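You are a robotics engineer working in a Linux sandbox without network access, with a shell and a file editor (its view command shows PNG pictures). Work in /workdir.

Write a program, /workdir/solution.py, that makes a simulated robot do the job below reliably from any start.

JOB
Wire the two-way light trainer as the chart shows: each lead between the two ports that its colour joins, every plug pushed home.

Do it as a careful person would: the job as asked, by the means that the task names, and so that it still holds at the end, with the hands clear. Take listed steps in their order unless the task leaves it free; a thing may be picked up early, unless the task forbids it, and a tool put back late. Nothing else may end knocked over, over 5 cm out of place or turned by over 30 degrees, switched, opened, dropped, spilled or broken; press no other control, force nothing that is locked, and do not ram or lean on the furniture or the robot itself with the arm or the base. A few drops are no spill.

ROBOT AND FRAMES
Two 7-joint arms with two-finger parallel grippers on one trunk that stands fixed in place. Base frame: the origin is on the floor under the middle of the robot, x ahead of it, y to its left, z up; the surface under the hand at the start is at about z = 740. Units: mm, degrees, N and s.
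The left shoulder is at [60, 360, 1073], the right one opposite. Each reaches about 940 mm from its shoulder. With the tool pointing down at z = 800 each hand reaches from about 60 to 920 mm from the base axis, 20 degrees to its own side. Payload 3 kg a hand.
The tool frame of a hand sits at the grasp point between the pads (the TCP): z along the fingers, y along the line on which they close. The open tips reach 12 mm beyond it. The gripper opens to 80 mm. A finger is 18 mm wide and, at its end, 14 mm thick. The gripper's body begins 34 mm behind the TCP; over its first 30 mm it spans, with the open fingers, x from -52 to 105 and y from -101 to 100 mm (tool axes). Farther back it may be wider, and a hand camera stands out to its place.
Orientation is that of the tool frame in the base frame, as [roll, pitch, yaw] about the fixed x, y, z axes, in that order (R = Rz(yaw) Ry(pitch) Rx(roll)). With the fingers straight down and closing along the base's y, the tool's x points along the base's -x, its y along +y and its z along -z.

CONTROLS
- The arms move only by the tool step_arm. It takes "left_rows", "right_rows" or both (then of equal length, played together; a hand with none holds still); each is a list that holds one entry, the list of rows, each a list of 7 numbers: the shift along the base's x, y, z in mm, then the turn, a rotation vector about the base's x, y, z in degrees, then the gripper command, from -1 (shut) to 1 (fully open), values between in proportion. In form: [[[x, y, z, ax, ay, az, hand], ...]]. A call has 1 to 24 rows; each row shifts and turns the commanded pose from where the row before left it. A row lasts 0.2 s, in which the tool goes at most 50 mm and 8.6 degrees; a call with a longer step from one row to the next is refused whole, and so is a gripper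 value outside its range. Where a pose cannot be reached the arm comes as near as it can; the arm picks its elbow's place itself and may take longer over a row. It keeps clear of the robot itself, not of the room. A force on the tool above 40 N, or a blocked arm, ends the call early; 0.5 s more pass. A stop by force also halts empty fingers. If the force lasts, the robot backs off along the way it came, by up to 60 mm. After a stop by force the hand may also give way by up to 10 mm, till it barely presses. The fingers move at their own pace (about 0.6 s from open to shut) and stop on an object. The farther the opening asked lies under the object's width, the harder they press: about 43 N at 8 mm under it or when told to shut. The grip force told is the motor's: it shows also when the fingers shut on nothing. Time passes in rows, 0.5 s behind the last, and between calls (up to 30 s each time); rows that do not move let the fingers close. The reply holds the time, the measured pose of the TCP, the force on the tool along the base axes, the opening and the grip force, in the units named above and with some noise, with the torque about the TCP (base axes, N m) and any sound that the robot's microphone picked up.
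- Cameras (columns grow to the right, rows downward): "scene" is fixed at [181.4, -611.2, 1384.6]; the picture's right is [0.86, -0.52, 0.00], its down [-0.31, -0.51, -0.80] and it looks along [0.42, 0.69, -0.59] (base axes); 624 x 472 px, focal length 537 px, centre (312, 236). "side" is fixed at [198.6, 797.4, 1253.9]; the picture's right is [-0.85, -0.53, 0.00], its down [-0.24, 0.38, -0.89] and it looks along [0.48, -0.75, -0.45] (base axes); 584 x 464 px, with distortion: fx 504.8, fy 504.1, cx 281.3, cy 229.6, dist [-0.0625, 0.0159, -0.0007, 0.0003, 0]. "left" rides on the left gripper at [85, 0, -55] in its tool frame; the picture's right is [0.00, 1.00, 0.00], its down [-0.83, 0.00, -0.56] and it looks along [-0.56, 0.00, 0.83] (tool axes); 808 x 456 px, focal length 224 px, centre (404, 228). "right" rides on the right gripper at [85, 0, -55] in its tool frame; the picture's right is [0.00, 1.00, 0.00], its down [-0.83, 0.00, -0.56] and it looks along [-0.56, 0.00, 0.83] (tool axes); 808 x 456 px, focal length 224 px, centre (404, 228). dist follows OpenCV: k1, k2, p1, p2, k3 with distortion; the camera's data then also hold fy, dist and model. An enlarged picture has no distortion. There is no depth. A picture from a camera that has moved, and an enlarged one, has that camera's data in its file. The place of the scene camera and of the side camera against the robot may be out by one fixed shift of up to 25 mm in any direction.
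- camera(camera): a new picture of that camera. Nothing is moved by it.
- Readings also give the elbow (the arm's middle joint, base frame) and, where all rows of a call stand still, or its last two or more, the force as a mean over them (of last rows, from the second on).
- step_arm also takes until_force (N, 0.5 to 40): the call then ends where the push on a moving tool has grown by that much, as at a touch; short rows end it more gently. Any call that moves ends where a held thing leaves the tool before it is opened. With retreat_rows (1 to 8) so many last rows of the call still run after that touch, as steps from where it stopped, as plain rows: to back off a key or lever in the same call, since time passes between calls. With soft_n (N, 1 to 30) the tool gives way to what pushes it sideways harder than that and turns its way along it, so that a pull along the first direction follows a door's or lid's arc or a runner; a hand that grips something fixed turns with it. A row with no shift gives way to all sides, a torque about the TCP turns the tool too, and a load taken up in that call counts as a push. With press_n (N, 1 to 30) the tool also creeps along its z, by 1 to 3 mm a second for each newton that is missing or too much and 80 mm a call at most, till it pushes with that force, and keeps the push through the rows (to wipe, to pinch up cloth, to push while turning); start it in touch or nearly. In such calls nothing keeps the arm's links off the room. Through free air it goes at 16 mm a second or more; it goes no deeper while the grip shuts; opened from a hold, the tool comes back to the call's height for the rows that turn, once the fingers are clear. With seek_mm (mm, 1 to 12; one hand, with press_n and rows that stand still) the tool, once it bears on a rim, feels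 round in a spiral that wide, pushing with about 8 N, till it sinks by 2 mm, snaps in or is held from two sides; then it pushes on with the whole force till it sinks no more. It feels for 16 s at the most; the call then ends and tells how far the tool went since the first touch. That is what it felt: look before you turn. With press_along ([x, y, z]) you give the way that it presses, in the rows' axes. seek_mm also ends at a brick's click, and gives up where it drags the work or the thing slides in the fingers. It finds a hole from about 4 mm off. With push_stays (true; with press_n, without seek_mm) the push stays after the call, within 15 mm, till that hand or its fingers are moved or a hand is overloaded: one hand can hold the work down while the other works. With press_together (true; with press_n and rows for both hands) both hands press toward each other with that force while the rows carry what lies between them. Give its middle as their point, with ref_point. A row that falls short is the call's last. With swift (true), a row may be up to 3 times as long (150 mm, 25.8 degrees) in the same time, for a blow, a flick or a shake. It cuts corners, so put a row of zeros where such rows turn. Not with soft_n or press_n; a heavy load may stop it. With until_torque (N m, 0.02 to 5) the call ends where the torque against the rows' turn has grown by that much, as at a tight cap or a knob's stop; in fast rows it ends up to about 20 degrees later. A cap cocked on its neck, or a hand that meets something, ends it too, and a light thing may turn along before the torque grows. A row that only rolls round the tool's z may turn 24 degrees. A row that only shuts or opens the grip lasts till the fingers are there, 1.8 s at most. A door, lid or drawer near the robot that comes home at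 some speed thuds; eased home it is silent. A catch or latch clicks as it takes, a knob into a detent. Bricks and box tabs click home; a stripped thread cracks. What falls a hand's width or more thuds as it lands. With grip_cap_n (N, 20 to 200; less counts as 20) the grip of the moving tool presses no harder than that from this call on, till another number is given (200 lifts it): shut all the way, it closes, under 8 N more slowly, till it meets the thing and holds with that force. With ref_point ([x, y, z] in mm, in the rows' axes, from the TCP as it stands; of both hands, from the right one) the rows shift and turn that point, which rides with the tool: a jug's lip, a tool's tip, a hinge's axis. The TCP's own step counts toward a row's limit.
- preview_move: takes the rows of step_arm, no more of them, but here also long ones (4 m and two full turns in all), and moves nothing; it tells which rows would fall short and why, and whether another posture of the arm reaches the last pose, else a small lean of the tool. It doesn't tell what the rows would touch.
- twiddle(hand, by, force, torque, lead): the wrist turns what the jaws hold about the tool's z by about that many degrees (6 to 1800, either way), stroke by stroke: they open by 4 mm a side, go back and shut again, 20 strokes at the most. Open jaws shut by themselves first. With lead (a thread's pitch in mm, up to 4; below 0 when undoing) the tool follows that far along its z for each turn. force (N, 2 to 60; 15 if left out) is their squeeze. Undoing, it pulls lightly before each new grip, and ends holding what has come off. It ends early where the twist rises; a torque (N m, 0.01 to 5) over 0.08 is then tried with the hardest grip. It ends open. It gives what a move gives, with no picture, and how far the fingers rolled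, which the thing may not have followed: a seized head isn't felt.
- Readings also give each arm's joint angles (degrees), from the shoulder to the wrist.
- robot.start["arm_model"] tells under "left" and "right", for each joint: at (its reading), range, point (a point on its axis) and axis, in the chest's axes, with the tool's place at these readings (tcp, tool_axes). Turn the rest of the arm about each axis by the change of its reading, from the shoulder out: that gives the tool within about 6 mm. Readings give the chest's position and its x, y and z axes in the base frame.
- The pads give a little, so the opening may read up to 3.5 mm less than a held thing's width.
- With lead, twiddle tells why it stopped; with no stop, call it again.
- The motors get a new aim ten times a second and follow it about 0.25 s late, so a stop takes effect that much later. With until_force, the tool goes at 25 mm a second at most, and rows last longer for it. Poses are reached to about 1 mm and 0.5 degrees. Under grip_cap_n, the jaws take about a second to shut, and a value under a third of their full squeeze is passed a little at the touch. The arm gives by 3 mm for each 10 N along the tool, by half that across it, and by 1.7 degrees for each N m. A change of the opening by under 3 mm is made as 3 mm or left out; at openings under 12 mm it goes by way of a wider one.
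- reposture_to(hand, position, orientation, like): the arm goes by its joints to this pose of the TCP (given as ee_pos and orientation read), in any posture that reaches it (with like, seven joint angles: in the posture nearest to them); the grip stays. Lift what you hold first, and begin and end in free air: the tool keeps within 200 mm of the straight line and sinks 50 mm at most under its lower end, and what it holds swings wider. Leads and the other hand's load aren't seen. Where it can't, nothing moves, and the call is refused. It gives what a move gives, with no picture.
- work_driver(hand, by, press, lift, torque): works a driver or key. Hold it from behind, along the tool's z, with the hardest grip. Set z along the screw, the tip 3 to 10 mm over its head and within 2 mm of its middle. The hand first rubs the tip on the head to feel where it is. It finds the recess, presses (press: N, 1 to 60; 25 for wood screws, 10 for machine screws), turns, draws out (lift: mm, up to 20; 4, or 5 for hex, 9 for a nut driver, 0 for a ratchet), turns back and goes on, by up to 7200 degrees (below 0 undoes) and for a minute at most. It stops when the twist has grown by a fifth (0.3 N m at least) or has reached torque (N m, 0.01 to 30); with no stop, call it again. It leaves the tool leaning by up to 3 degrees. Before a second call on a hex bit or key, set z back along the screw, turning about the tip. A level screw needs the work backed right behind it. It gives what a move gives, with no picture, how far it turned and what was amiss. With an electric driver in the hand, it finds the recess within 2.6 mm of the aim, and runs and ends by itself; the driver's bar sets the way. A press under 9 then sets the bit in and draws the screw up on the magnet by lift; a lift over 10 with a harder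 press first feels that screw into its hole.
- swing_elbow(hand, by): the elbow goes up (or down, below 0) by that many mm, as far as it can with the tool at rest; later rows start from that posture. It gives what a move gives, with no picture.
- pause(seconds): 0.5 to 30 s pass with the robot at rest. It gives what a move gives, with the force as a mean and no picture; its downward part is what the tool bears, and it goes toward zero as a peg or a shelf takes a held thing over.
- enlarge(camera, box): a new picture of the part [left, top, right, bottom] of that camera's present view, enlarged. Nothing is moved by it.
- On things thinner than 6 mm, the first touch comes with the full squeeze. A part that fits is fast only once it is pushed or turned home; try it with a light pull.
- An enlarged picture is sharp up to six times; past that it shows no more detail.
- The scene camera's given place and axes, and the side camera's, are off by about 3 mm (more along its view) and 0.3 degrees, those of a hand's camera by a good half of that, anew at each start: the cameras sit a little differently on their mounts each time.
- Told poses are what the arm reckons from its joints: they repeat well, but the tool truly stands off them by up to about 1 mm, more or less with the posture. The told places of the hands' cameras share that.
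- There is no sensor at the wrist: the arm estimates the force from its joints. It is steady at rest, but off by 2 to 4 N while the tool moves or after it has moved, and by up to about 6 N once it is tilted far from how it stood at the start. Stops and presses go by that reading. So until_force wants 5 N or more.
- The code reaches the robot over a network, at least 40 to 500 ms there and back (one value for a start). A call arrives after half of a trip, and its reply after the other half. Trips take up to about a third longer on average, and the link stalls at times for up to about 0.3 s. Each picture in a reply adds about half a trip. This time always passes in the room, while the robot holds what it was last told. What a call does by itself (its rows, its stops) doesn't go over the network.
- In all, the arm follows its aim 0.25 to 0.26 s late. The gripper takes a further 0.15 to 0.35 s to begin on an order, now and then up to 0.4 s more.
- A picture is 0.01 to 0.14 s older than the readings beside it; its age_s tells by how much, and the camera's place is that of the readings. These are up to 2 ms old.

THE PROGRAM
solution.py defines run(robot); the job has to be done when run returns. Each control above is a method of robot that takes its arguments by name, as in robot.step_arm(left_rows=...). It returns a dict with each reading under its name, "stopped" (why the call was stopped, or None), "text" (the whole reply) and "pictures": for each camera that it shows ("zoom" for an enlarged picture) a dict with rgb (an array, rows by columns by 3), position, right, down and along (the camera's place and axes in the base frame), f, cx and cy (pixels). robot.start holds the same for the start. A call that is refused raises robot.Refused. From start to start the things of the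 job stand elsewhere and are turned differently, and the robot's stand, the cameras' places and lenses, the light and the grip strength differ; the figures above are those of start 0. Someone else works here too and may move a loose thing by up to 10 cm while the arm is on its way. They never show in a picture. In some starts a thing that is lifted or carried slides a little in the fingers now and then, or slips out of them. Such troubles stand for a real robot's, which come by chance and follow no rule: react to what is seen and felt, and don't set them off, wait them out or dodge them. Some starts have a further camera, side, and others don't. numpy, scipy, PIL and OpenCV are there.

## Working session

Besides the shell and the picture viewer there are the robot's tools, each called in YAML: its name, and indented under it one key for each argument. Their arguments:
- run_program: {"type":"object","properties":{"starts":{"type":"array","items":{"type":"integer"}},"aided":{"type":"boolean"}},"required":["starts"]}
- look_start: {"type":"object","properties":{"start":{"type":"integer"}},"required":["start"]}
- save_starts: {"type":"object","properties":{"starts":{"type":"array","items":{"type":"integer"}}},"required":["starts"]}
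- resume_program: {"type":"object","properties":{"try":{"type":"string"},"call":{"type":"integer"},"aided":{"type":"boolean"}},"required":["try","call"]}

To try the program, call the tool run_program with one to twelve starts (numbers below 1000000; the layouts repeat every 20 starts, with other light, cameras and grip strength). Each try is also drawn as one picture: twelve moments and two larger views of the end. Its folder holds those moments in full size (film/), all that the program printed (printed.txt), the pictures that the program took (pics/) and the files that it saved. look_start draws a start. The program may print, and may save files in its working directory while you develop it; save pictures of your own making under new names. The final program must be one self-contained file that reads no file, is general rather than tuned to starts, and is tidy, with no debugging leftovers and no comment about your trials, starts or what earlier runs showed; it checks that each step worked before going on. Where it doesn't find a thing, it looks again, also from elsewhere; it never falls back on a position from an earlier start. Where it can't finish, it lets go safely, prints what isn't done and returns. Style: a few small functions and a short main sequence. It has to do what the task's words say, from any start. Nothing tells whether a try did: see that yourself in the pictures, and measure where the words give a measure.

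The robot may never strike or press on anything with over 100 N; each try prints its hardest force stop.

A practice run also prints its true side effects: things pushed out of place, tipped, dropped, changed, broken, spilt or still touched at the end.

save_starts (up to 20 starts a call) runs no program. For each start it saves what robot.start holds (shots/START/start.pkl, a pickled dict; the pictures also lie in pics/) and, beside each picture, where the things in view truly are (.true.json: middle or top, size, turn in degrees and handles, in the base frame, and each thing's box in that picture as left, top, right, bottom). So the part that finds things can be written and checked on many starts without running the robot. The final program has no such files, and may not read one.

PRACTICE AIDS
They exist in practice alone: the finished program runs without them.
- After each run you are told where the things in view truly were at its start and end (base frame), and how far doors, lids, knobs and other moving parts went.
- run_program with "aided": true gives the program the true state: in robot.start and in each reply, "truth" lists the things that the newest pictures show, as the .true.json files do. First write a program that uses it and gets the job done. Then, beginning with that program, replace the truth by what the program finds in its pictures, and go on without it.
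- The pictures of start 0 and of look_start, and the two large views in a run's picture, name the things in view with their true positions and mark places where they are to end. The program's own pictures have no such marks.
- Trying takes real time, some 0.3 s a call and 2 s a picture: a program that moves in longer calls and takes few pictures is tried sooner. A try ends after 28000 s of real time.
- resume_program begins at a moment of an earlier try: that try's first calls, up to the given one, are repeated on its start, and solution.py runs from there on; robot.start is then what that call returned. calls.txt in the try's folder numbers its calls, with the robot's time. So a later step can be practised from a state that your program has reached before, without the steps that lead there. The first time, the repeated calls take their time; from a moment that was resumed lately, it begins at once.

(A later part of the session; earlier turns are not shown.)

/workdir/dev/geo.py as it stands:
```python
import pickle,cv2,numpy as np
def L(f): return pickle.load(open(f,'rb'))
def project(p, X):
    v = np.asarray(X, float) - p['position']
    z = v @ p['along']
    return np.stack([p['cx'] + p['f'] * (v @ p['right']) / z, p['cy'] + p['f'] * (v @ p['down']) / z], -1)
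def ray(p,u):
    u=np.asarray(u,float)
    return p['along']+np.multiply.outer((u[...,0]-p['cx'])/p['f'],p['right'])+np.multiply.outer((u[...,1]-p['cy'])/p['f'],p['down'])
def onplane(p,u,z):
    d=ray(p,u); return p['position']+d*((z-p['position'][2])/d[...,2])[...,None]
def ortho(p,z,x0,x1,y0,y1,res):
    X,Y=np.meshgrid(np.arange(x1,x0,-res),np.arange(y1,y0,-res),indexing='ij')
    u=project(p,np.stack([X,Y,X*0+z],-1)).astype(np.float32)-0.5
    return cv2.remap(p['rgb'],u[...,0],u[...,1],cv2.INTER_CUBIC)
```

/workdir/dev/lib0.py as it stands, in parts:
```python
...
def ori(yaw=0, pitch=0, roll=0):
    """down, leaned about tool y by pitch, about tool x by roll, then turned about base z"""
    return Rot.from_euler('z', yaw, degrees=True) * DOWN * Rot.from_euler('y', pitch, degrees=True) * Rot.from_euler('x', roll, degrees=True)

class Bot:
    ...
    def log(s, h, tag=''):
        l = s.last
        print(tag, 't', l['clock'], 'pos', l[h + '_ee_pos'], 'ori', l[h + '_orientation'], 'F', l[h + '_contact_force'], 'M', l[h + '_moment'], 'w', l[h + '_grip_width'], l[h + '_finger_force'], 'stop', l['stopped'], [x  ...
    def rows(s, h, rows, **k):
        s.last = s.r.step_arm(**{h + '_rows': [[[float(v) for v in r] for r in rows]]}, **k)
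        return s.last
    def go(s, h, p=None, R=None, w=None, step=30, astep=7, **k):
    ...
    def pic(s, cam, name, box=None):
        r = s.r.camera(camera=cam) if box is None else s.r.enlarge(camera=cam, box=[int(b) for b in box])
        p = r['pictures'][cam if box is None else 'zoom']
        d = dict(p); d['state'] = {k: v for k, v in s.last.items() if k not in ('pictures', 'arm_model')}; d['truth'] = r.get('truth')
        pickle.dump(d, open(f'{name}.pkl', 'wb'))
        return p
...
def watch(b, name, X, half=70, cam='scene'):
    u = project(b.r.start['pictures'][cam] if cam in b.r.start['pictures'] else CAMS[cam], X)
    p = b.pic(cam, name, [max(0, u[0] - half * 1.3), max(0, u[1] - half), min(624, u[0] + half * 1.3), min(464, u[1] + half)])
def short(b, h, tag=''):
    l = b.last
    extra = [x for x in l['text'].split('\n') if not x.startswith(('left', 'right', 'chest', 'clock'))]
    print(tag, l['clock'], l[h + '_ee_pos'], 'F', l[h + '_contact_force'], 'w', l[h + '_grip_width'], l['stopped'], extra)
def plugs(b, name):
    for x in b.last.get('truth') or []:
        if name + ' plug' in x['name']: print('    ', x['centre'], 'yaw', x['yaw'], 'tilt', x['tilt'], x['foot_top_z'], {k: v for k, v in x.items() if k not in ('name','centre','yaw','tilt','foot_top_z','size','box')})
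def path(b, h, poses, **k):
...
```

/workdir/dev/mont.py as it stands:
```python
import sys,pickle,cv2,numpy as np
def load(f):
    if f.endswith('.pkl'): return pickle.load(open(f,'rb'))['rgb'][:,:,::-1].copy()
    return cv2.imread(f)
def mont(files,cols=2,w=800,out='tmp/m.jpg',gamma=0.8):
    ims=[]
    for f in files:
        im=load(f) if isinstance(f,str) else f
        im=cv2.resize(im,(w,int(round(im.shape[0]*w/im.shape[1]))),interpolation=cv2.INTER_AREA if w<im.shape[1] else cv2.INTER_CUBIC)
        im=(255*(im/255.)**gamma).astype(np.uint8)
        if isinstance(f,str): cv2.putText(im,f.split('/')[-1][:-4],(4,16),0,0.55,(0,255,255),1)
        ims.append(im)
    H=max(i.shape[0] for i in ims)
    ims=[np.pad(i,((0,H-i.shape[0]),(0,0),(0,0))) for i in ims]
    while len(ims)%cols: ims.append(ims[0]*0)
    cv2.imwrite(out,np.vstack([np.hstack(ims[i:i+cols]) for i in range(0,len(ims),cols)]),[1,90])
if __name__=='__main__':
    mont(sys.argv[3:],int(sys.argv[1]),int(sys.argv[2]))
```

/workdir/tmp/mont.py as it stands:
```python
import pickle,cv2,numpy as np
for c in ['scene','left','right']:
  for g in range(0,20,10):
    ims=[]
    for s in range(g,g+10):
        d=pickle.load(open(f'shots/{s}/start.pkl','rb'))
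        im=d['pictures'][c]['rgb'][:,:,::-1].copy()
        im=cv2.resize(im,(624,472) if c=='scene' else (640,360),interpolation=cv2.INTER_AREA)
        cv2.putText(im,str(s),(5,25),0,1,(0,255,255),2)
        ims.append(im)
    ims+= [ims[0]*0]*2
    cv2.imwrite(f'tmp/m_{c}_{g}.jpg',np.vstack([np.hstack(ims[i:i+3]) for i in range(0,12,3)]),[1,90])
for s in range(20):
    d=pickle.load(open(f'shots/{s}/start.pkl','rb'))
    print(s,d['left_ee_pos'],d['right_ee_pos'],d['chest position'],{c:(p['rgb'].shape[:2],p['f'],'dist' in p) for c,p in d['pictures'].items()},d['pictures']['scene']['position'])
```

View /workdir/tmp/m.jpg

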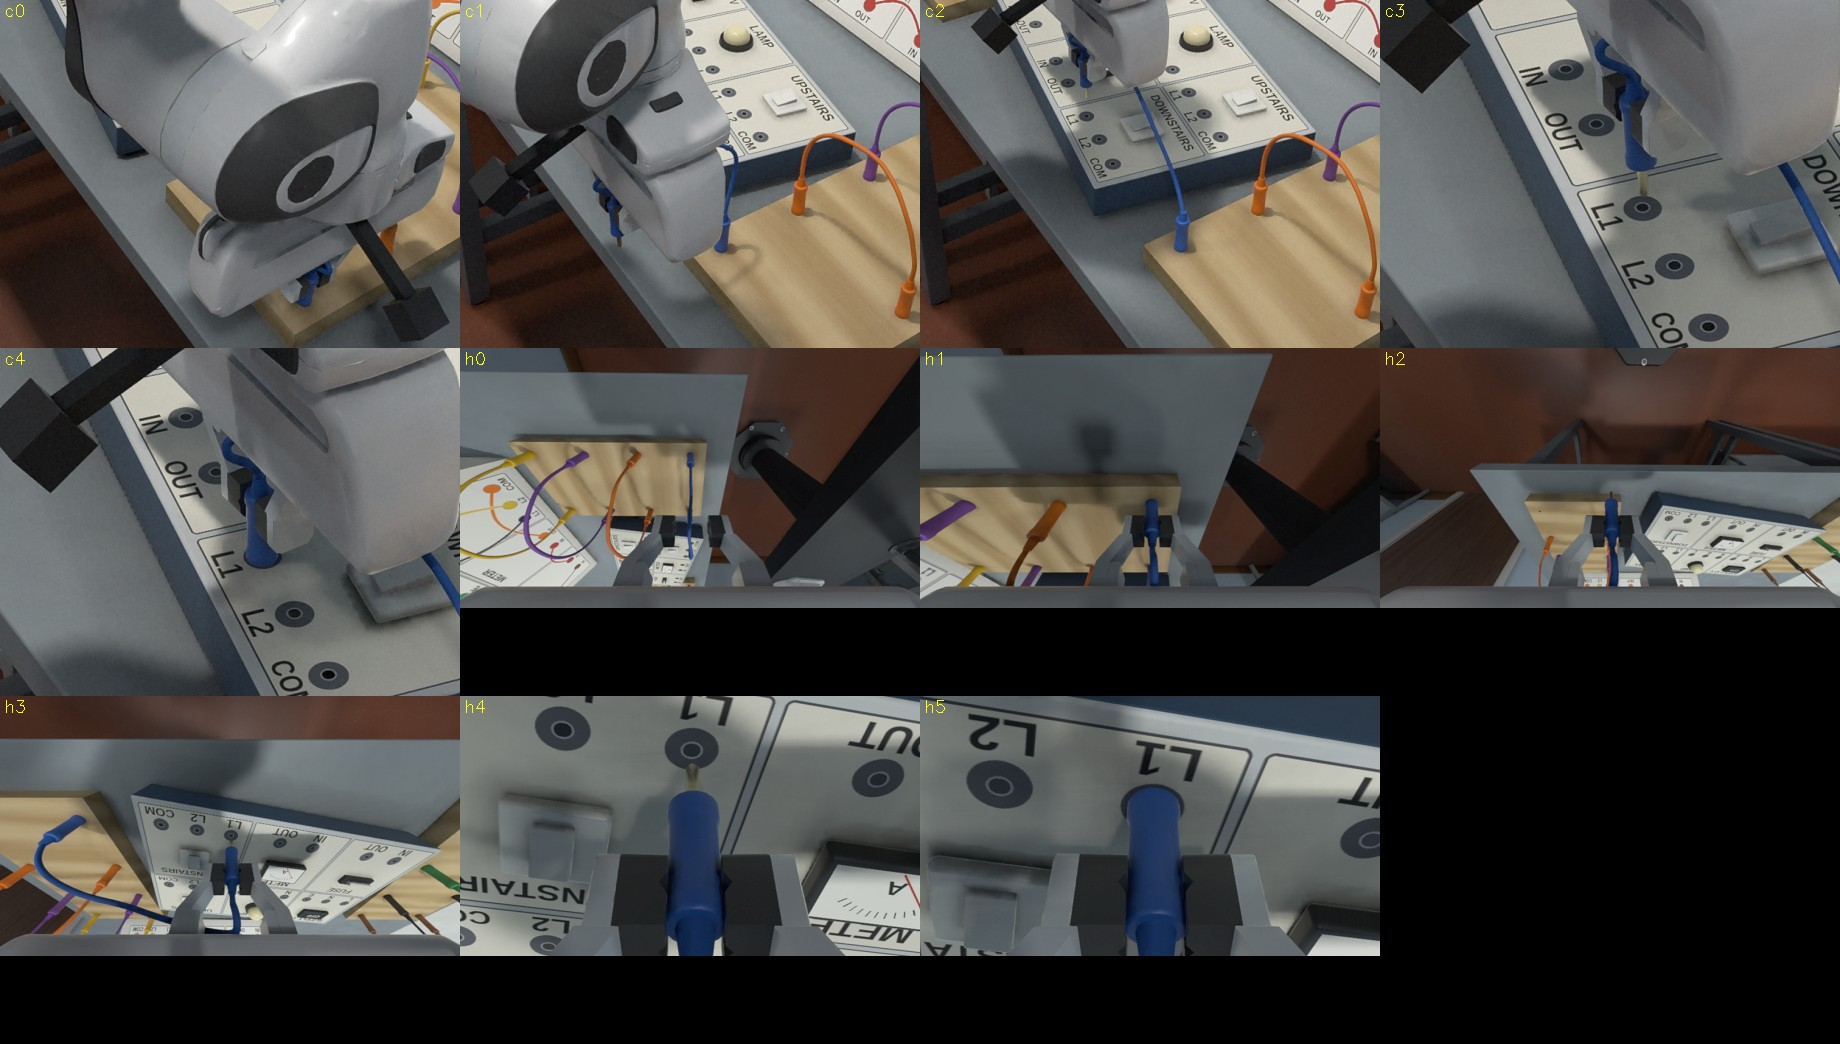

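```bash
cd /workdir && cat > dev/e4.py <<'E'
def run(robot):
    b = Bot(robot)
    h = 'right'
    robot.start['pictures']['scene'] = robot.camera(camera='scene')['pictures']['scene']
    b.rows(h, [[0, 0, 4, 0, 0, 0, -1]]); short(b, h)
    b.go(h, w=26); short(b, h); plugs(b, 'blue')
    b.go(h, [534, -6, 940]); plugs(b, 'blue'); W = [534, -50, 840]
    watch(b, 'c0', W, 100)
    b.go(h, [525, -179, 920], ori(90))
    b.go(h, [524, -180, 790], ori(90), step=15); plugs(b, 'blue')
    b.go(h, w=0); b.pic(h, 'h0')
    path(b, h, [([524, -180, 870], ori(90)), ([460, -110, 870], ori(45)), ([434, -6, 870], ori(0))]); watch(b, 'c1', W, 100)
    path(b, h, [([480, 80, 870], ori(0)), ([553.5, 88, 850], ori(0))]); watch(b, 'c2', W, 100); short(b, h); plugs(b, 'blue')
    b.go(h, [553.5, 91, 831], ori(0)); short(b, h); plugs(b, 'blue')
    b.pic(h, 'h1', [340, 220, 470, 340])
    b.rows(h, [[0, 0, 0, 0, 0, 0, -1]] * 2, press_n=22, seek_mm=6); short(b, h); plugs(b, 'blue')
    b.pic(h, 'h2', [340, 220, 470, 340])
    for i in range(10):
        b.rows(h, [[0, 0, 2, 0, 0, 0, -1]]); short(b, h); plugs(b, 'blue')
        if b.last[h + '_contact_force'][2] < -30: break
    b.rows(h, [[0, 0, 0, 0, 0, 0, -1]] * 8, press_n=22); short(b, h); plugs(b, 'blue')
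    b.go(h, w=26); short(b, h); plugs(b, 'blue')
    b.go(h, [554, 88, 960]); plugs(b, 'blue'); watch(b, 'c3', W, 100); b.pic(h, 'h3')
    b.go(h, [450, 40, 900]); b.pic(h, 'h4')
E
cat dev/lib0.py dev/e4.py > solution.py; tail -3 runs/004_start0/calls.txt
```

```text
34 31.4 s step_arm
35 31.5 s enlarge
36 31.6 s enlarge
```

resume_program:
  try: "004_start0"
  call: 36
  aided: true

```text
start 0: the program ran to its end; ended at 72 s after 34 calls; force stops 0; side effects: none; picture: runs/005_start0/film.png
truly, at the start (base frame, mm): red lead middle [524.0, 354.0, 850.0]; red plug middle [524.0, 419.0, 773.0], turned -90.0 degrees; red plug middle [524.0, 289.0, 773.0], turned -90.0 degrees; green lead middle [609.0, 354.0, 850.0]; green plug middle [609.0, 419.0, 773.0], turned -90.0 degrees; green plug middle [609.0, 289.0, 773.0], turned -90.0 degrees; black lead middle [694.0, 354.0, 850.0]; black plug middle [694.0, 419.0, 773.0], turned -90.0 degrees; black plug middle [694.0, 289.0, 773.0], turned -90.0 degrees; brown lead middle [779.0, 354.0, 850.0]; brown plug middle [779.0, 419.0, 773.0], turned -90.0 degrees; brown plug middle [779.0, 289.0, 773.0], turned -90.0 degrees; blue lead middle [524.0, -246.0, 850.0]; blue plug middle [524.0, -181.0, 773.0], turned -90.0 degrees; blue plug middle [524.0, -311.0, 773.0], turned -90.0 degrees; orange lead middle [609.0, -246.0, 850.0]
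truly, at the end (base frame, mm): red lead middle [524.0, 354.0, 850.0]; red plug middle [524.0, 419.0, 773.0], turned -90.0 degrees; red plug middle [524.0, 289.0, 773.0], turned -90.0 degrees; green lead middle [609.0, 354.0, 850.0]; green plug middle [609.0, 419.0, 773.0], turned -90.0 degrees; green plug middle [609.0, 289.0, 773.0], turned -90.0 degrees; black lead middle [694.0, 354.0, 850.0]; black plug middle [694.0, 419.0, 773.0], turned -90.0 degrees; black plug middle [694.0, 289.0, 773.0], turned -90.0 degrees; brown lead middle [779.0, 354.0, 850.0]; brown plug middle [779.0, 419.0, 773.0], turned -90.0 degrees; brown plug middle [779.0, 289.0, 773.0], turned -90.0 degrees; blue lead middle [576.0, 7.0, 841.0]; blue plug middle [573.0, 76.0, 793.0], turned -114.0 degrees; blue plug middle [534.0, -7.0, 791.0], turned -177.0 degrees; orange lead middle [609.0, -248.0, 850.0]
 the commanded pose is now the measured one']
     [556.0, 87.0, 804.0] yaw 29.0 tilt 8 [774.0, 833.0] {}
     [534.0, -7.0, 791.0] yaw -177.0 tilt 0 [762.0, 820.0] {}
 58.0 [556.9, 87.2, 821.1] F [0.8, -0.4, -0.6] w 11.2 None []
     [556.0, 87.0, 805.0] yaw 29.0 tilt 8 [775.0, 835.0] {}
     [534.0, -7.0, 791.0] yaw -177.0 tilt 0 [762.0, 820.0] {}
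 58.7 [556.8, 87.3, 822.8] F [0.9, -0.3, -1.6] w 11.2 None []
     [556.0, 87.0, 807.0] yaw 29.0 tilt 8 [777.0, 837.0] {}
     [534.0, -7.0, 791.0] yaw -177.0 tilt 0 [762.0, 820.0] {}
 59.5 [556.6, 87.4, 824.9] F [1.0, -0.1, -0.4] w 11.2 None []
     [556.0, 87.0, 809.0] yaw 29.0 tilt 8 [779.0, 839.0] {}
     [534.0, -7.0, 791.0] yaw -177.0 tilt 0 [762.0, 820.0] {}
 60.2 [556.9, 87.3, 827.0] F [1.2, -0.5, -0.7] w 11.2 None []
     [556.0, 87.0, 811.0] yaw 29.0 tilt 8 [781.0, 841.0] {}
     [534.0, -7.0, 791.0] yaw -177.0 tilt 0 [762.0, 820.0] {}
 61.0 [556.9, 87.1, 829.2] F [1.0, -0.7, -1.0] w 11.2 None []
     [556.0, 87.0, 813.0] yaw 29.0 tilt 8 [783.0, 843.0] {}
     [534.0, -7.0, 791.0] yaw -177.0 tilt 0 [762.0, 820.0] {}
 61.8 [556.8, 87.2, 831.3] F [0.6, 0.3, 0.1] w 11.2 None []
     [556.0, 87.0, 815.0] yaw 29.0 tilt 8 [785.0, 845.0] {}
     [534.0, -7.0, 791.0] yaw -177.0 tilt 0 [762.0, 820.0] {}
 62.6 [556.6, 87.0, 832.3] F [0.8, 1.0, -0.5] w 11.2 None []
     [556.0, 87.0, 816.0] yaw 29.0 tilt 8 [786.0, 846.0] {}
     [534.0, -7.0, 791.0] yaw -177.0 tilt 0 [762.0, 820.0] {}
 63.3 [556.7, 86.9, 834.3] F [0.9, 0.4, -0.3] w 11.2 None []
     [556.0, 87.0, 818.0] yaw 29.0 tilt 8 [788.0, 848.0] {}
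     [534.0, -7.0, 791.0] yaw -177.0 tilt 0 [762.0, 820.0] {}
 64.1 [556.6, 87.1, 836.3] F [0.4, -0.1, -0.7] w 11.2 None []
     [556.0, 87.0, 820.0] yaw 29.0 tilt 8 [790.0, 850.0] {}
     [534.0, -7.0, 791.0] yaw -177.0 tilt 0 [762.0, 820.0] {}
 64.9 [556.5, 87.1, 838.4] F [-0.1, 0.9, -1.0] w 11.2 None []
     [556.0, 87.0, 822.0] yaw 29.0 tilt 8 [792.0, 852.0] {}
     [534.0, -7.0, 791.0] yaw -177.0 tilt 0 [762.0, 820.0] {}
 67.0 [560.5, 87.6, 819.4] F [0.5, -3.8, 21.4] w 11.2 None []
     [558.0, 87.0, 804.0] yaw 30.0 tilt 13 [774.0, 834.0] {}
     [534.0, -7.0, 791.0] yaw -177.0 tilt 0 [762.0, 820.0] {}
 68.7 [560.6, 87.5, 819.1] F [0.9, -0.7, 0.4] w 26.2 None []
     [573.0, 76.0, 793.0] yaw -114.0 tilt 63 [773.0, 812.0] {}
     [534.0, -7.0, 791.0] yaw -177.0 tilt 0 [762.0, 820.0] {}
     [573.0, 76.0, 793.0] yaw -114.0 tilt 63 [773.0, 812.0] {}
     [534.0, -7.0, 791.0] yaw -177.0 tilt 0 [762.0, 820.0] {}
```

```bash
cd /workdir; R=$(ls -d runs/* | tail -1); echo $R; cat $R/printed.txt | cut -c1-300 | head -40; python3 dev/mont.py 4 460 $R/{c0,c1,c2,c3,h0,h1,h2,h4}.pkl
```

```text
runs/005_start0
 32.5 [536.2, -6.6, 809.0] F [2.3, -3.4, 7.3] w 11.2 None []
 34.6 [536.3, -6.6, 809.3] F [0.2, -0.7, -0.4] w 26.2 None []
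     [525.0, -180.0, 774.0] yaw 145.0 tilt 5 [744.0, 803.0] {}
     [534.0, -7.0, 791.0] yaw -176.0 tilt 1 [762.0, 820.0] {}
     [525.0, -180.0, 773.0] yaw 128.0 tilt 4 [744.0, 803.0] {}
     [534.0, -7.0, 791.0] yaw -177.0 tilt 1 [762.0, 820.0] {}
     [525.0, -180.0, 773.0] yaw 125.0 tilt 5 [744.0, 803.0] {}
     [534.0, -7.0, 791.0] yaw -177.0 tilt 1 [762.0, 820.0] {}
 49.3 [553.0, 87.8, 850.1] F [-1.1, -0.8, -0.2] w 11.2 None []
     [553.0, 88.0, 833.0] yaw 28.0 tilt 5 [804.0, 863.0] {}
     [534.0, -7.0, 791.0] yaw -177.0 tilt 0 [762.0, 820.0] {}
 50.2 [553.8, 90.9, 831.3] F [-0.5, -0.3, 0.0] w 11.2 None []
     [554.0, 91.0, 814.0] yaw 28.0 tilt 4 [785.0, 844.0] {}
     [534.0, -7.0, 791.0] yaw -177.0 tilt 0 [762.0, 820.0] {}
 57.1 [556.9, 87.3, 819.4] F [0.0, -0.4, 0.0] w 11.2 stopped in row 2 (right hand): it sank and bears again, or is held from two sides; the commanded pose is now the measured one ['the right tool went since the first touch: [3.0, -3.7, -6.0]', 'stopped in row 2 (right hand): it sank and bears again,
     [556.0, 87.0, 804.0] yaw 29.0 tilt 8 [774.0, 833.0] {}
     [534.0, -7.0, 791.0] yaw -177.0 tilt 0 [762.0, 820.0] {}
 58.0 [556.9, 87.2, 821.1] F [0.8, -0.4, -0.6] w 11.2 None []
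     [556.0, 87.0, 805.0] yaw 29.0 tilt 8 [775.0, 835.0] {}
     [534.0, -7.0, 791.0] yaw -177.0 tilt 0 [762.0, 820.0] {}
 58.7 [556.8, 87.3, 822.8] F [0.9, -0.3, -1.6] w 11.2 None []
     [556.0, 87.0, 807.0] yaw 29.0 tilt 8 [777.0, 837.0] {}
     [534.0, -7.0, 791.0] yaw -177.0 tilt 0 [762.0, 820.0] {}
 59.5 [556.6, 87.4, 824.9] F [1.0, -0.1, -0.4] w 11.2 None []
     [556.0, 87.0, 809.0] yaw 29.0 tilt 8 [779.0, 839.0] {}
     [534.0, -7.0, 791.0] yaw -177.0 tilt 0 [762.0, 820.0] {}
 60.2 [556.9, 87.3, 827.0] F [1.2, -0.5, -0.7] w 11.2 None []
     [556.0, 87.0, 811.0] yaw 29.0 tilt 8 [781.0, 841.0] {}
     [534.0, -7.0, 791.0] yaw -177.0 tilt 0 [762.0, 820.0] {}
 61.0 [556.9, 87.1, 829.2] F [1.0, -0.7, -1.0] w 11.2 None []
     [556.0, 87.0, 813.0] yaw 29.0 tilt 8 [783.0, 843.0] {}
     [534.0, -7.0, 791.0] yaw -177.0 tilt 0 [762.0, 820.0] {}
 61.8 [556.8, 87.2, 831.3] F [0.6, 0.3, 0.1] w 11.2 None []
     [556.0, 87.0, 815.0] yaw 29.0 tilt 8 [785.0, 845.0] {}
     [534.0, -7.0, 791.0] yaw -177.0 tilt 0 [762.0, 820.0] {}
 62.6 [556.6, 87.0, 832.3] F [0.8, 1.0, -0.5] w 11.2 None []
     [556.0, 87.0, 816.0] yaw 29.0 tilt 8 [786.0, 846.0] {}
     [534.0, -7.0, 791.0] yaw -177.0 tilt 0 [762.0, 820.0] {}
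 63.3 [556.7, 86.9, 834.3] F [0.9, 0.4, -0.3] w 11.2 None []
     [556.0, 87.0, 818.0] yaw 29.0 tilt 8 [788.0, 848.0] {}
```

View /workdir/tmp/m.jpg

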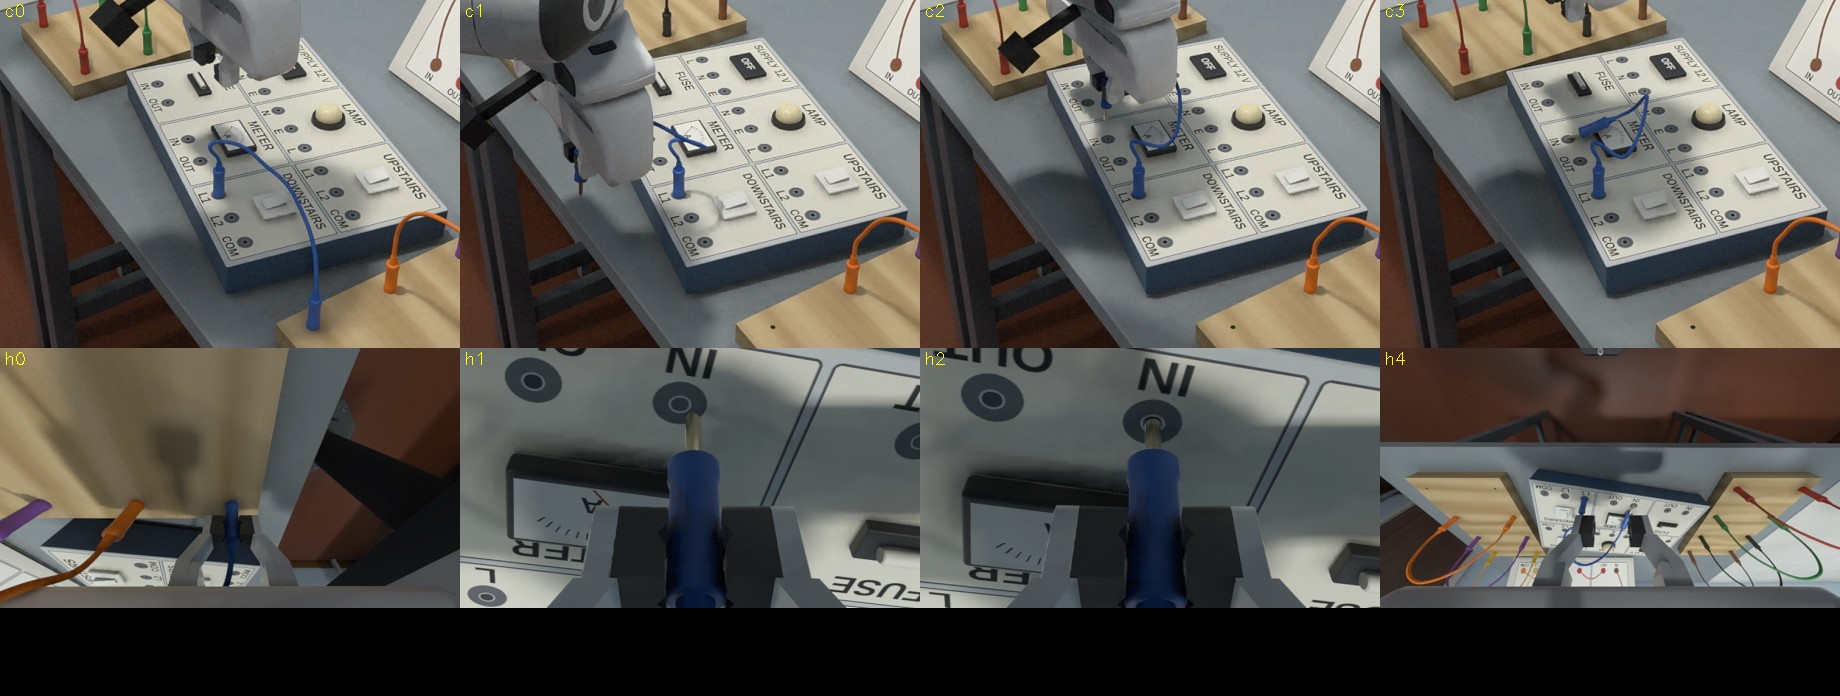

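```bash
cd /workdir
cat > tmp/t.py <<'E'
import sys; sys.path.insert(0,'dev')
from geo import *
import time
from scipy import ndimage
PORTS=np.array([(55,-u) for u in (-148,-112,-76,-36,0,36,76,112,148)]+[(-55,-u) for u in (-132,-92,-20,20,76,112,148)],float)
def top_view(p,z,lo,hi,res):
    X,Y=np.meshgrid(np.arange(lo[0],hi[0],res),np.arange(lo[1],hi[1],res),indexing='ij')
    u=project(p,np.stack([X,Y,X*0+z],-1)).astype(np.float32)-0.5
    return cv2.remap(p['rgb'],u[...,0],u[...,1],cv2.INTER_LINEAR)
def discs(p,z,lo,hi):
    g=top_view(p,z,lo,hi,1.0).astype(np.float32).mean(2)
    r=np.hypot(*np.mgrid[-12:13,-12:13])
    ring=((r>3)&(r<6.5)).astype(np.float32); out=((r>8.5)&(r<11.5)).astype(np.float32)
    t=np.clip((r-7.5)/2,-.5,.5).astype(np.float32); m=((r>3)&(r<11.5)).astype(np.float32)
    t=(t-(t*m).sum()/m.sum())*m
    f=lambda a,k:cv2.filter2D(a,-1,k)
    mean=f(g,m)/m.sum(); var=np.maximum(f(g*g,m)-m.sum()*mean**2,0)+m.sum()*(4+(0.05*mean)**2)
    s=f(g,t)/np.sqrt(var*(t*t).sum())
    i,j=np.nonzero((s==ndimage.maximum_filter(s,11))&(s>0.6))
    return np.c_[i,j]+lo,s[i,j]
def rot2(a): return np.array([[np.cos(a),-np.sin(a)],[np.sin(a),np.cos(a)]])
def match(pts):
    from scipy.spatial import cKDTree
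    tree=cKDTree(pts); best=(0,None)
    for i in range(len(pts)):
        for j in range(len(pts)):
            d=pts[j]-pts[i]; L=np.hypot(*d)
            if L<100 or L>330: continue
            for a in range(16):
                for b in range(a):
                    e=PORTS[b]-PORTS[a]
                    if abs(np.hypot(*e)-L)>0.025*L+1: continue
                    q=complex(*d)/complex(*e)
                    if abs(np.angle(q))>1: continue
                    P=(PORTS-PORTS[a])@rot2(np.angle(q)).T*abs(q)+pts[i]
                    dist,_=tree.query(P); sc=np.maximum(0,1-(dist/4)**2).sum()
                    if sc>best[0]: best=(sc,(0-PORTS[a])@rot2(np.angle(q)).T*abs(q)+pts[i],np.degrees(np.angle(q)),abs(q))
    return best
import json
for s in range(20):
    d=L(f'shots/{s}/start.pkl')
    T=json.load(open(f'shots/{s}/pics/000_right.true.json'))['things'][0]['centre']
    o=[]
    for h in('left','right'):
        pts,sc=discs(d['pictures'][h],780,np.array([350,-400]),np.array([950,400]))
        b=match(pts) if len(pts)>2 else (0,None)
        o.append((len(pts),round(float(b[0]),1))+((np.round(b[1]-[T[0],T[1]-300]).tolist(),round(float(b[2]),1),round(b[3],3)) if b[0] else ()))
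    print(s,o)
E
time python3 tmp/t.py
```

```text
0 [(33, 15.6, [82.0, 1.0], -11.0, 1.0), (39, 15.8, [81.0, 3.0], -11.5, 1.001)]
1 [(31, 10.9, [45.0, 23.0], -7.1, 0.989), (44, 15.8, [51.0, 20.0], -6.7, 0.999)]
2 [(33, 15.7, [51.0, 0.0], -7.3, 0.986), (40, 15.8, [55.0, -4.0], -7.2, 0.996)]
3 [(37, 15.8, [89.0, -6.0], -4.4, 0.995), (34, 15.8, [86.0, -7.0], -4.5, 0.997)]
4 [(36, 15.8, [124.0, 14.0], 3.9, 0.998), (38, 15.8, [123.0, 14.0], 4.0, 1.01)]
5 [(32, 15.8, [74.0, 5.0], -4.1, 0.994), (38, 15.7, [75.0, 1.0], -4.3, 1.011)]
6 [(29, 15.8, [52.0, -11.0], -1.7, 0.99), (34, 15.8, [57.0, -11.0], -1.8, 1.014)]
7 [(36, 15.8, [100.0, 8.0], -12.7, 1.01), (38, 15.9, [99.0, 7.0], -12.8, 0.995)]
8 [(24, 13.5, [124.0, 8.0], -8.8, 1.005), (35, 15.8, [124.0, 9.0], -8.8, 0.998)]
9 [(34, 15.8, [78.0, 5.0], 8.4, 0.997), (36, 15.8, [83.0, 5.0], 8.5, 1.005)]
10 [(32, 15.9, [119.0, 12.0], -4.1, 1.003), (38, 15.8, [118.0, 11.0], -4.4, 1.001)]
11 [(38, 15.8, [80.0, 21.0], -3.6, 0.989), (39, 15.8, [81.0, 20.0], -3.3, 0.995)]
12 [(39, 15.8, [105.0, -12.0], -4.3, 1.006), (35, 15.9, [107.0, -12.0], -4.2, 1.002)]
13 [(34, 15.9, [66.0, -3.0], -6.7, 1.006), (19, 8.9, [65.0, -2.0], -6.6, 1.016)]
14 [(30, 15.8, [104.0, 0.0], 4.0, 0.997), (35, 15.9, [105.0, 1.0], 4.2, 1.003)]
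15 [(31, 15.8, [126.0, -12.0], 6.7, 0.996), (36, 15.6, [134.0, -8.0], 6.9, 1.007)]
16 [(35, 15.9, [112.0, -22.0], -2.2, 1.001), (31, 15.7, [115.0, -20.0], -1.8, 0.996)]
17 [(37, 15.9, [74.0, 19.0], 0.6, 0.999), (37, 15.9, [73.0, 17.0], 0.6, 1.001)]
18 [(28, 15.8, [91.0, -10.0], -1.7, 1.006), (34, 15.8, [91.0, -7.0], -1.9, 0.999)]
19 [(31, 15.8, [56.0, 12.0], 4.9, 0.996), (37, 15.9, [58.0, 13.0], 4.6, 1.002)]
real	0m14.779s
user	0m14.264s
sys	0m0.581s
```

```bash
cd /workdir && df -h . | tail -1; cat > tmp/t2.py <<'E'
import sys; sys.path.insert(0,'dev')
from geo import *
import json
ims=[]
np.set_printoptions(precision=2,suppress=True,linewidth=200)
res={}
for s in range(20):
    d=L(f'shots/{s}/start.pkl')
    T=json.load(open(f'shots/{s}/pics/000_right.true.json'))['things'][0]['centre']
    x0,yc=T[0],T[1]-300
    for h,sg,names in(('left',1,'red green black brown'),('right',-1,'blue orange purple yellow')):
        p=d['pictures'][h]
        if s==8 and h=='left': continue
        o=ortho(p,762,x0-60,x0+320,yc+sg*300-130,yc+sg*300+130,1)
        if s in(0,1,4,15): ims.append(o[:,:,::-1])
        def col(X):
            u=project(p,X).astype(np.float32)-.5
            return np.median(cv2.remap(p['rgb'],u[None,:,0],u[None,:,1],1)[0],0)
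        w=col(np.array([[x0+80+a,yc+b,780] for a in range(-70,70,5) for b in range(-120,120,5)],float))
        res.setdefault('white',[]).append(w)
        for k in range(3): res.setdefault('wood',[]).append(col(np.array([[x0+42+85*k+a,yc+sg*300+b,762] for a in range(-10,10,5) for b in range(-50,50,5)],float))/w*150)
        res.setdefault('table',[]).append(col(np.array([[x0-50+a,yc+b,740] for a in range(-10,10,5) for b in range(-300,300,5)],float))/w*150)
        for k,n in enumerate(names.split()):
            for e in(-65,65): res.setdefault(n,[]).append(col(np.array([[x0+85*k,yc+sg*300+e,z] for z in range(770,795,2)],float))/w*150)
for k,v in res.items():
    v=np.array(v)+4; f=np.c_[np.log(v[:,0]/v[:,1]),np.log(v[:,1]/v[:,2]),np.log(v.max(1))]
    print(k,np.median(v,0),np.percentile(f,[10,50,90],axis=0).T.ravel())
cv2.imwrite('tmp/a.jpg',np.vstack([np.hstack(ims[:4]),np.hstack(ims[4:])]))
E
python3 tmp/t2.py
```

```text
/dev/vda        252G  1.6G   80G   2% /
white [189. 187. 176.] [-0.01  0.01  0.04  0.04  0.07  0.08  5.08  5.24  5.35]
wood [98.67 84.9  66.13] [0.13 0.15 0.19 0.22 0.26 0.31 4.33 4.59 4.89]
table [81.72 87.85 97.65] [-0.08 -0.07  0.   -0.1  -0.09  0.    1.39  4.58  4.69]
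red [70.56 30.05 24.09] [0.74 0.93 1.14 0.04 0.16 0.28 4.06 4.26 4.56]
green [30.15 58.72 30.99] [-0.8  -0.63 -0.39  0.52  0.6   0.7   3.79  4.07  4.32]
black [27.74 23.61 18.9 ] [0.07 0.14 0.19 0.07 0.24 0.39 2.96 3.32 3.68]
brown [59.03 37.38 23.06] [0.42 0.47 0.51 0.32 0.49 0.6  3.81 4.08 4.23]
blue [27.05 37.47 69.8 ] [-0.5  -0.31 -0.21 -0.72 -0.64 -0.57  4.03  4.25  4.48]
orange [91.02 45.25 18.28] [0.65 0.73 0.78 0.66 0.88 1.1  4.25 4.51 4.76]
purple [47.32 29.94 56.98] [ 0.39  0.48  0.53 -0.79 -0.67 -0.4   3.88  4.06  4.29]
yellow [103.35  79.11  23.03] [0.23 0.25 0.28 0.43 1.24 1.51 4.23 4.64 4.77]
```

View /workdir/tmp/a.jpg

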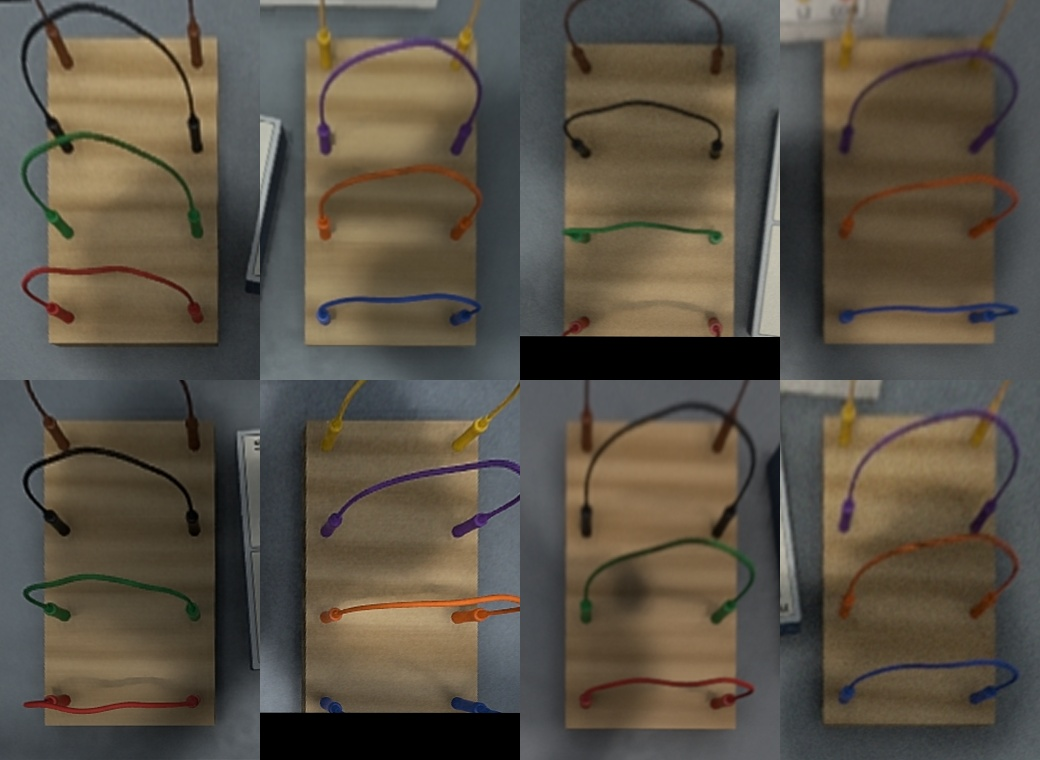

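```bash
cd /workdir
python3 - <<'E'
import pickle,numpy as np
from scipy.spatial.transform import Rotation as Rot
np.set_printoptions(precision=3,suppress=True,linewidth=200)
for s in (0,1,11,12,19):
    d=pickle.load(open(f'/workdir/shots/{s}/start.pkl','rb'))
    for h in ('left','right'):
        R=Rot.from_euler('xyz',d[h+'_orientation'],degrees=True).inv(); p=d['pictures'][h]
        print(s,h,R.apply(p['position']-d[h+'_ee_pos']),R.apply(p['along']),R.apply(p['right']))
d=pickle.load(open('/workdir/runs/005_start0/h1.pkl','rb')); print(d.keys())
E
mkdir -p src; cat > src/a_base.py <<'E'
"""Wires the two-way light trainer as its chart shows.

A lead is walked from its rack to its ports one plug at a time, so that its other plug always
stands in a hole.  Everything is measured with the hand cameras.
"""
import heapq
import itertools

import cv2
import numpy as np
from scipy import ndimage
from scipy.optimize import least_squares, linear_sum_assignment
from scipy.spatial import cKDTree
from scipy.spatial.transform import Rotation as Rot

UP = np.array([0.0, 0.0, 1.0])
TABLE_Z = 740.0

# The trainer: its ports in its own frame (x away from the robot, y to the left).
PORT_NAMES = ['SUPPLY L', 'SUPPLY N', 'SUPPLY E', 'LAMP N', 'LAMP E', 'LAMP L', 'UPSTAIRS L1',
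              'UPSTAIRS L2', 'UPSTAIRS COM', 'FUSE IN', 'FUSE OUT', 'METER IN', 'METER OUT',
              'DOWNSTAIRS L1', 'DOWNSTAIRS L2', 'DOWNSTAIRS COM']
PORTS = np.array([(55, y) for y in (148, 112, 76, 36, 0, -36, -76, -112, -148)]
                 + [(-55, y) for y in (132, 92, 20, -20, -76, -112, -148)], float)
PORT_RADIUS = 7.5
PANEL_HEIGHT = 40.0

# A rack: its top and its holes in its own frame.
RACK_SIZE = np.array([305.0, 170.0])
RACK_HOLES = np.array([(x, y) for x in (-127.5, -42.5, 42.5, 127.5) for y in (-65, 65)])
RACK_HEIGHT = 22.0


def unit(v):
    return v / np.linalg.norm(v, axis=-1, keepdims=True)


def turn2(angle):
    return np.array([[np.cos(angle), -np.sin(angle)], [np.sin(angle), np.cos(angle)]])


def wrap(degrees):
    return (degrees + 180) % 360 - 180


def at_height(xy, z):
    xy = np.asarray(xy, float)[..., :2]
    return np.concatenate([xy, np.full(xy.shape[:-1] + (1,), float(z))], axis=-1)


def attitude(yaw, lean=0.0):
    """Fingers down with the camera looking towards `yaw`; `lean` raises the camera's side."""
    return Rot.from_euler('ZY', [yaw, 180 + lean], degrees=True)


class View:
    """A picture with its camera's place in the base frame."""

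    def __init__(self, picture, mount=np.zeros(6)):
        self.picture = picture
        self.rgb = np.asarray(picture['rgb'], np.float32)
        told = np.array([picture['right'], picture['down'], picture['along']], float)
        self.axes = Rot.from_rotvec(mount[3:], degrees=True).as_matrix() @ told
        self.origin = np.asarray(picture['position'], float) + mount[:3] @ told
        self.f = picture['f']
        self.centre = np.array([picture['cx'], picture['cy']], float)

    def project(self, points):
        v = (np.asarray(points, float) - self.origin) @ self.axes.T
        return self.centre + self.f * v[..., :2] / np.maximum(v[..., 2:], 1e-3)

    def rays(self, pixels):
        v = (np.asarray(pixels, float) - self.centre) / self.f
        return unit(v @ self.axes[:2] + self.axes[2])

    def on_level(self, pixels, z):
        rays = self.rays(pixels)
        return self.origin + rays * (z - self.origin[2]) / rays[..., 2:]

    def read(self, pixels, image=None):
        """Interpolated picture values; NaN outside the picture."""
        image = self.rgb if image is None else image
        flat = np.clip(np.reshape(pixels, (-1, 2)) - 0.5, -9, 9999).astype(np.float32)
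        count = len(flat)
        grid = np.pad(flat, ((0, -count % 256), (0, 0))).reshape(-1, 256, 2)
        values = cv2.remap(image, grid, None, cv2.INTER_LINEAR, borderValue=(np.nan,) * 4)
        return values.reshape(grid.shape[0] * 256, -1)[:count].reshape(
            np.shape(pixels)[:-1] + image.shape[2:])

    def sample(self, points, image=None):
        return self.read(self.project(points), image)

    def from_above(self, low, high, z, step=1.0):
        """The level z as a map: index [i, j] lies at low + step * (i, j)."""
        grid = np.mgrid[low[0]:high[0]:step, low[1]:high[1]:step].transpose(1, 2, 0)
        return self.sample(at_height(grid, z))


class Hand:
    """One arm with its gripper and camera."""

    def __init__(self, robot, name):
        self.robot, self.name = robot, name
        self.side = 1 if name == 'left' else -1
        self.mount = np.zeros(6)
        self.opening = 80.0
        self.take(robot.start)

    def take(self, reply):
        self.reply = reply
        self.pos = np.array(reply[self.name + '_ee_pos'], float)
        self.rot = Rot.from_euler('xyz', reply[self.name + '_orientation'], degrees=True)
        self.force = np.array(reply[self.name + '_contact_force'], float)
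        self.width = reply[self.name + '_grip_width']

    def play(self, steps, **options):
        """Plays rows of shift and turn; False if the arm was stopped on the way."""
        rows = [[float(v) for v in step] + [self.opening / 40 - 1] for step in steps]
        for first in range(0, len(rows), 24):
            self.take(self.robot.step_arm(**{self.name + '_rows': [rows[first:first + 24]]}, **options))
            if self.reply['stopped']:
                return False
        return True

    def follow(self, poses, stride=40.0, **options):
        steps, pos, rot = [], self.pos, self.rot
        for next_pos, next_rot in poses:
            step = np.r_[next_pos - pos, (next_rot * rot.inv()).as_rotvec(degrees=True)]
            count = int(max(np.linalg.norm(step[:3]) / stride, np.linalg.norm(step[3:]) / 8.4)) + 1
            steps += [step / count] * count
            pos, rot = np.asarray(next_pos, float), next_rot
        return self.play(steps, **options)

    def go(self, pos, rot=None, **options):
        return self.follow([(pos, self.rot if rot is None else rot)], **options)

    def look(self, box=None):
        if box is None:
            picture = self.robot.camera(camera=self.name)['pictures'][self.name]
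        else:
            picture = self.robot.enlarge(camera=self.name, box=[int(v) for v in box])['pictures']['zoom']
        return View(picture, self.mount)
E
cat > src/b_find.py <<'E'


# ---------------------------------------------------------------- the trainer

def find_discs(view, low, high, z):
    """Middles of the dark discs of a port's size on the level z."""
    grey = view.from_above(low, high, z).mean(axis=2)
    seen = ndimage.minimum_filter(np.isfinite(grey), 23)
    grey = np.nan_to_num(grey)
    radius = np.hypot(*np.mgrid[-12:13, -12:13])
    mask = ((radius > 3.5) & (radius < 11.5)).astype(np.float32)
    pattern = np.clip((radius - PORT_RADIUS) / 2, -0.5, 0.5)
    pattern = ((pattern - np.average(pattern, weights=mask)) * mask).astype(np.float32)
    mean = cv2.filter2D(grey, -1, mask / mask.sum())
    spread = np.maximum(cv2.filter2D(grey ** 2, -1, mask / mask.sum()) - mean ** 2, 0)
    spread += 4 + (0.05 * mean) ** 2
    score = seen * cv2.filter2D(grey, -1, pattern) / np.sqrt(spread * mask.sum() * (pattern ** 2).sum())
    return np.argwhere((score == ndimage.maximum_filter(score, 11)) & (score > 0.6)) + np.asarray(low)


def match_ports(discs, max_turn=1.0):
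    """The best fit of the port pattern to the discs: score, middle, turn."""
    if len(discs) < 3:
        return 0, None, None
    model, found = PORTS @ [1, 1j], discs @ [1, 1j]
    a, b = np.nonzero(np.triu(np.abs(model[:, None] - model) > 70))
    i, j = np.nonzero(~np.eye(len(found), dtype=bool))
    ratio = (found[j] - found[i])[:, None] / (model[b] - model[a])
    pair, ports = np.nonzero((np.abs(np.abs(ratio) - 1) < 0.03) & (np.abs(np.angle(ratio)) < max_turn))
    if not len(pair):
        return 0, None, None
    ratio = ratio[pair, ports]
    middle = found[i[pair]] - ratio * model[a[ports]]
    placed = middle[:, None] + ratio[:, None] * model
    miss = cKDTree(discs).query(np.stack([placed.real, placed.imag], axis=-1), distance_upper_bound=4)[0]
    score = (1 - np.minimum(miss / 4, 1) ** 2).sum(axis=1)
    best = score.argmax()
    return score[best], np.array([middle[best].real, middle[best].imag]), np.angle(ratio[best])
E
cat > dev/rec.py <<'E'


# ---- development recorder
import pickle as _pickle, time as _time
class _Rec:
    def __init__(self, robot):
        self._r = robot; self.Refused = robot.Refused; self.start = robot.start; self.calls = []; self.tag = ''
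        self.calls.append(('start', {}, self._slim(robot.start), ''))
    def _slim(self, r):
        r = dict(r); r['pictures'] = {c: {k: v for k, v in p.items() if k != 'rgb'} for c, p in r.get('pictures', {}).items()}
        return r
    def __getattr__(self, name):
        f = getattr(self._r, name)
        def call(**k):
            r = f(**k); self.calls.append((name, k, self._slim(r), self.tag)); return r
        return call
_LOG = []
_REC = [None]
def dlog(*a):
    s = ' '.join(np.array2string(x, precision=2, suppress_small=True, max_line_width=999) if isinstance(x, np.ndarray) else (f'{x:.2f}' if isinstance(x, float) else str(x)) for x in a)
    r = _REC[0]
    clock = next((c[2]['clock'] for c in reversed(r.calls) if 'clock' in c[2]), 0) if r else 0
    _LOG.append(f'[{len(r.calls) - 1 if r else 0} {clock}] ' + s)
def dtag(t):
    if _REC[0]: _REC[0].tag = t
_run = run
def run(robot):
    r = _REC[0] = _Rec(robot); _LOG.clear()
    try:
        _run(r)
    except Exception:
        import traceback; dlog(traceback.format_exc()); print(traceback.format_exc()[-600:])
    finally:
        _pickle.dump(r.calls, open('calls.pkl', 'wb')); open('log.txt', 'w').write('\n'.join(_LOG) + '\n')
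E
cat > dev/e5.py <<'E'
def run(robot):
    hands = [Hand(robot, n) for n in ('left', 'right')]
    best = (0,)
    for h in hands:
        h.go(np.array([520, h.side * 260, 1080.]), attitude(0))
    for h in hands:
        dtag('over'); v = h.look()
        m = match_ports(find_discs(v, (350, -400), (950, 400), 780))
        dlog(m); best = max(best, m, key=lambda m: m[0])
    c = best[1]
    for h in hands:
        t = np.array([c[0], c[1] + h.side * 50, 940.])
        if h.side == 1:
            h.go(np.array([c[0] - 40, c[1] + 30, 1040.]), attitude(0, -25)); dtag('chart'); h.look(); h.look([220, 110, 590, 330])
        for yaw in (0, 90, 180):
            h.go(t, attitude(-h.side * yaw * 0.999)); dtag('cal'); h.look([140, 10, 668, 308])
        h.go(np.array([c[0] + 20, c[1] + h.side * 330, 1000.]), attitude(-h.side * 90)); dtag('rack'); h.look(); h.look([190, 40, 618, 282])
        h.go(np.array([480, h.side * 400, 1080.]), attitude(0))
E
cat src/a_base.py src/b_find.py dev/e5.py dev/rec.py > solution.py; python3 -c "
import solution as s, numpy as np
print(s.attitude(0).as_matrix().round(2), s.attitude(90).as_matrix().round(2), s.attitude(0,20).as_matrix().round(2))"
```

```text
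0 left [ 84.705  -0.3   -54.648] [-0.562 -0.002  0.827] [-0.001  1.     0.002]
0 right [ 85.2  -1.  -55.2] [-0.562 -0.001  0.827] [0.    1.    0.001]
1 left [ 85.695  -0.004 -54.251] [-0.562  0.001  0.827] [-0.     1.    -0.001]
1 right [ 84.998   1.048 -55.1  ] [-0.563 -0.001  0.827] [-0.001  1.     0.   ]
11 left [ 85.5   0.5 -54.3] [-0.562 -0.     0.827] [0.001 1.    0.001]
11 right [ 84.404   0.9   -55.247] [-0.561  0.     0.827] [0.001 1.    0.   ]
12 left [ 85.5   0.2 -54.4] [-0.562  0.002  0.827] [ 0.003  1.    -0.   ]
12 right [ 85.098   1.249 -55.3  ] [-0.562  0.001  0.827] [ 0.001  1.    -0.   ]
19 left [ 85.204   0.354 -54.549] [-0.561  0.001  0.828] [ 0.     1.    -0.001]
19 right [ 84.397   0.453 -54.953] [-0.562  0.001  0.827] [ 0.001  1.    -0.   ]
dict_keys(['position', 'right', 'down', 'along', 'f', 'cx', 'cy', 'age_s', 'rgb', 'state', 'truth'])
[[-1.  0.  0.]
 [ 0.  1.  0.]
 [-0.  0. -1.]] [[-0. -1.  0.]
 [-1.  0.  0.]
 [-0.  0. -1.]] [[-0.94  0.   -0.34]
 [ 0.    1.    0.  ]
 [ 0.34  0.   -0.94]]
```

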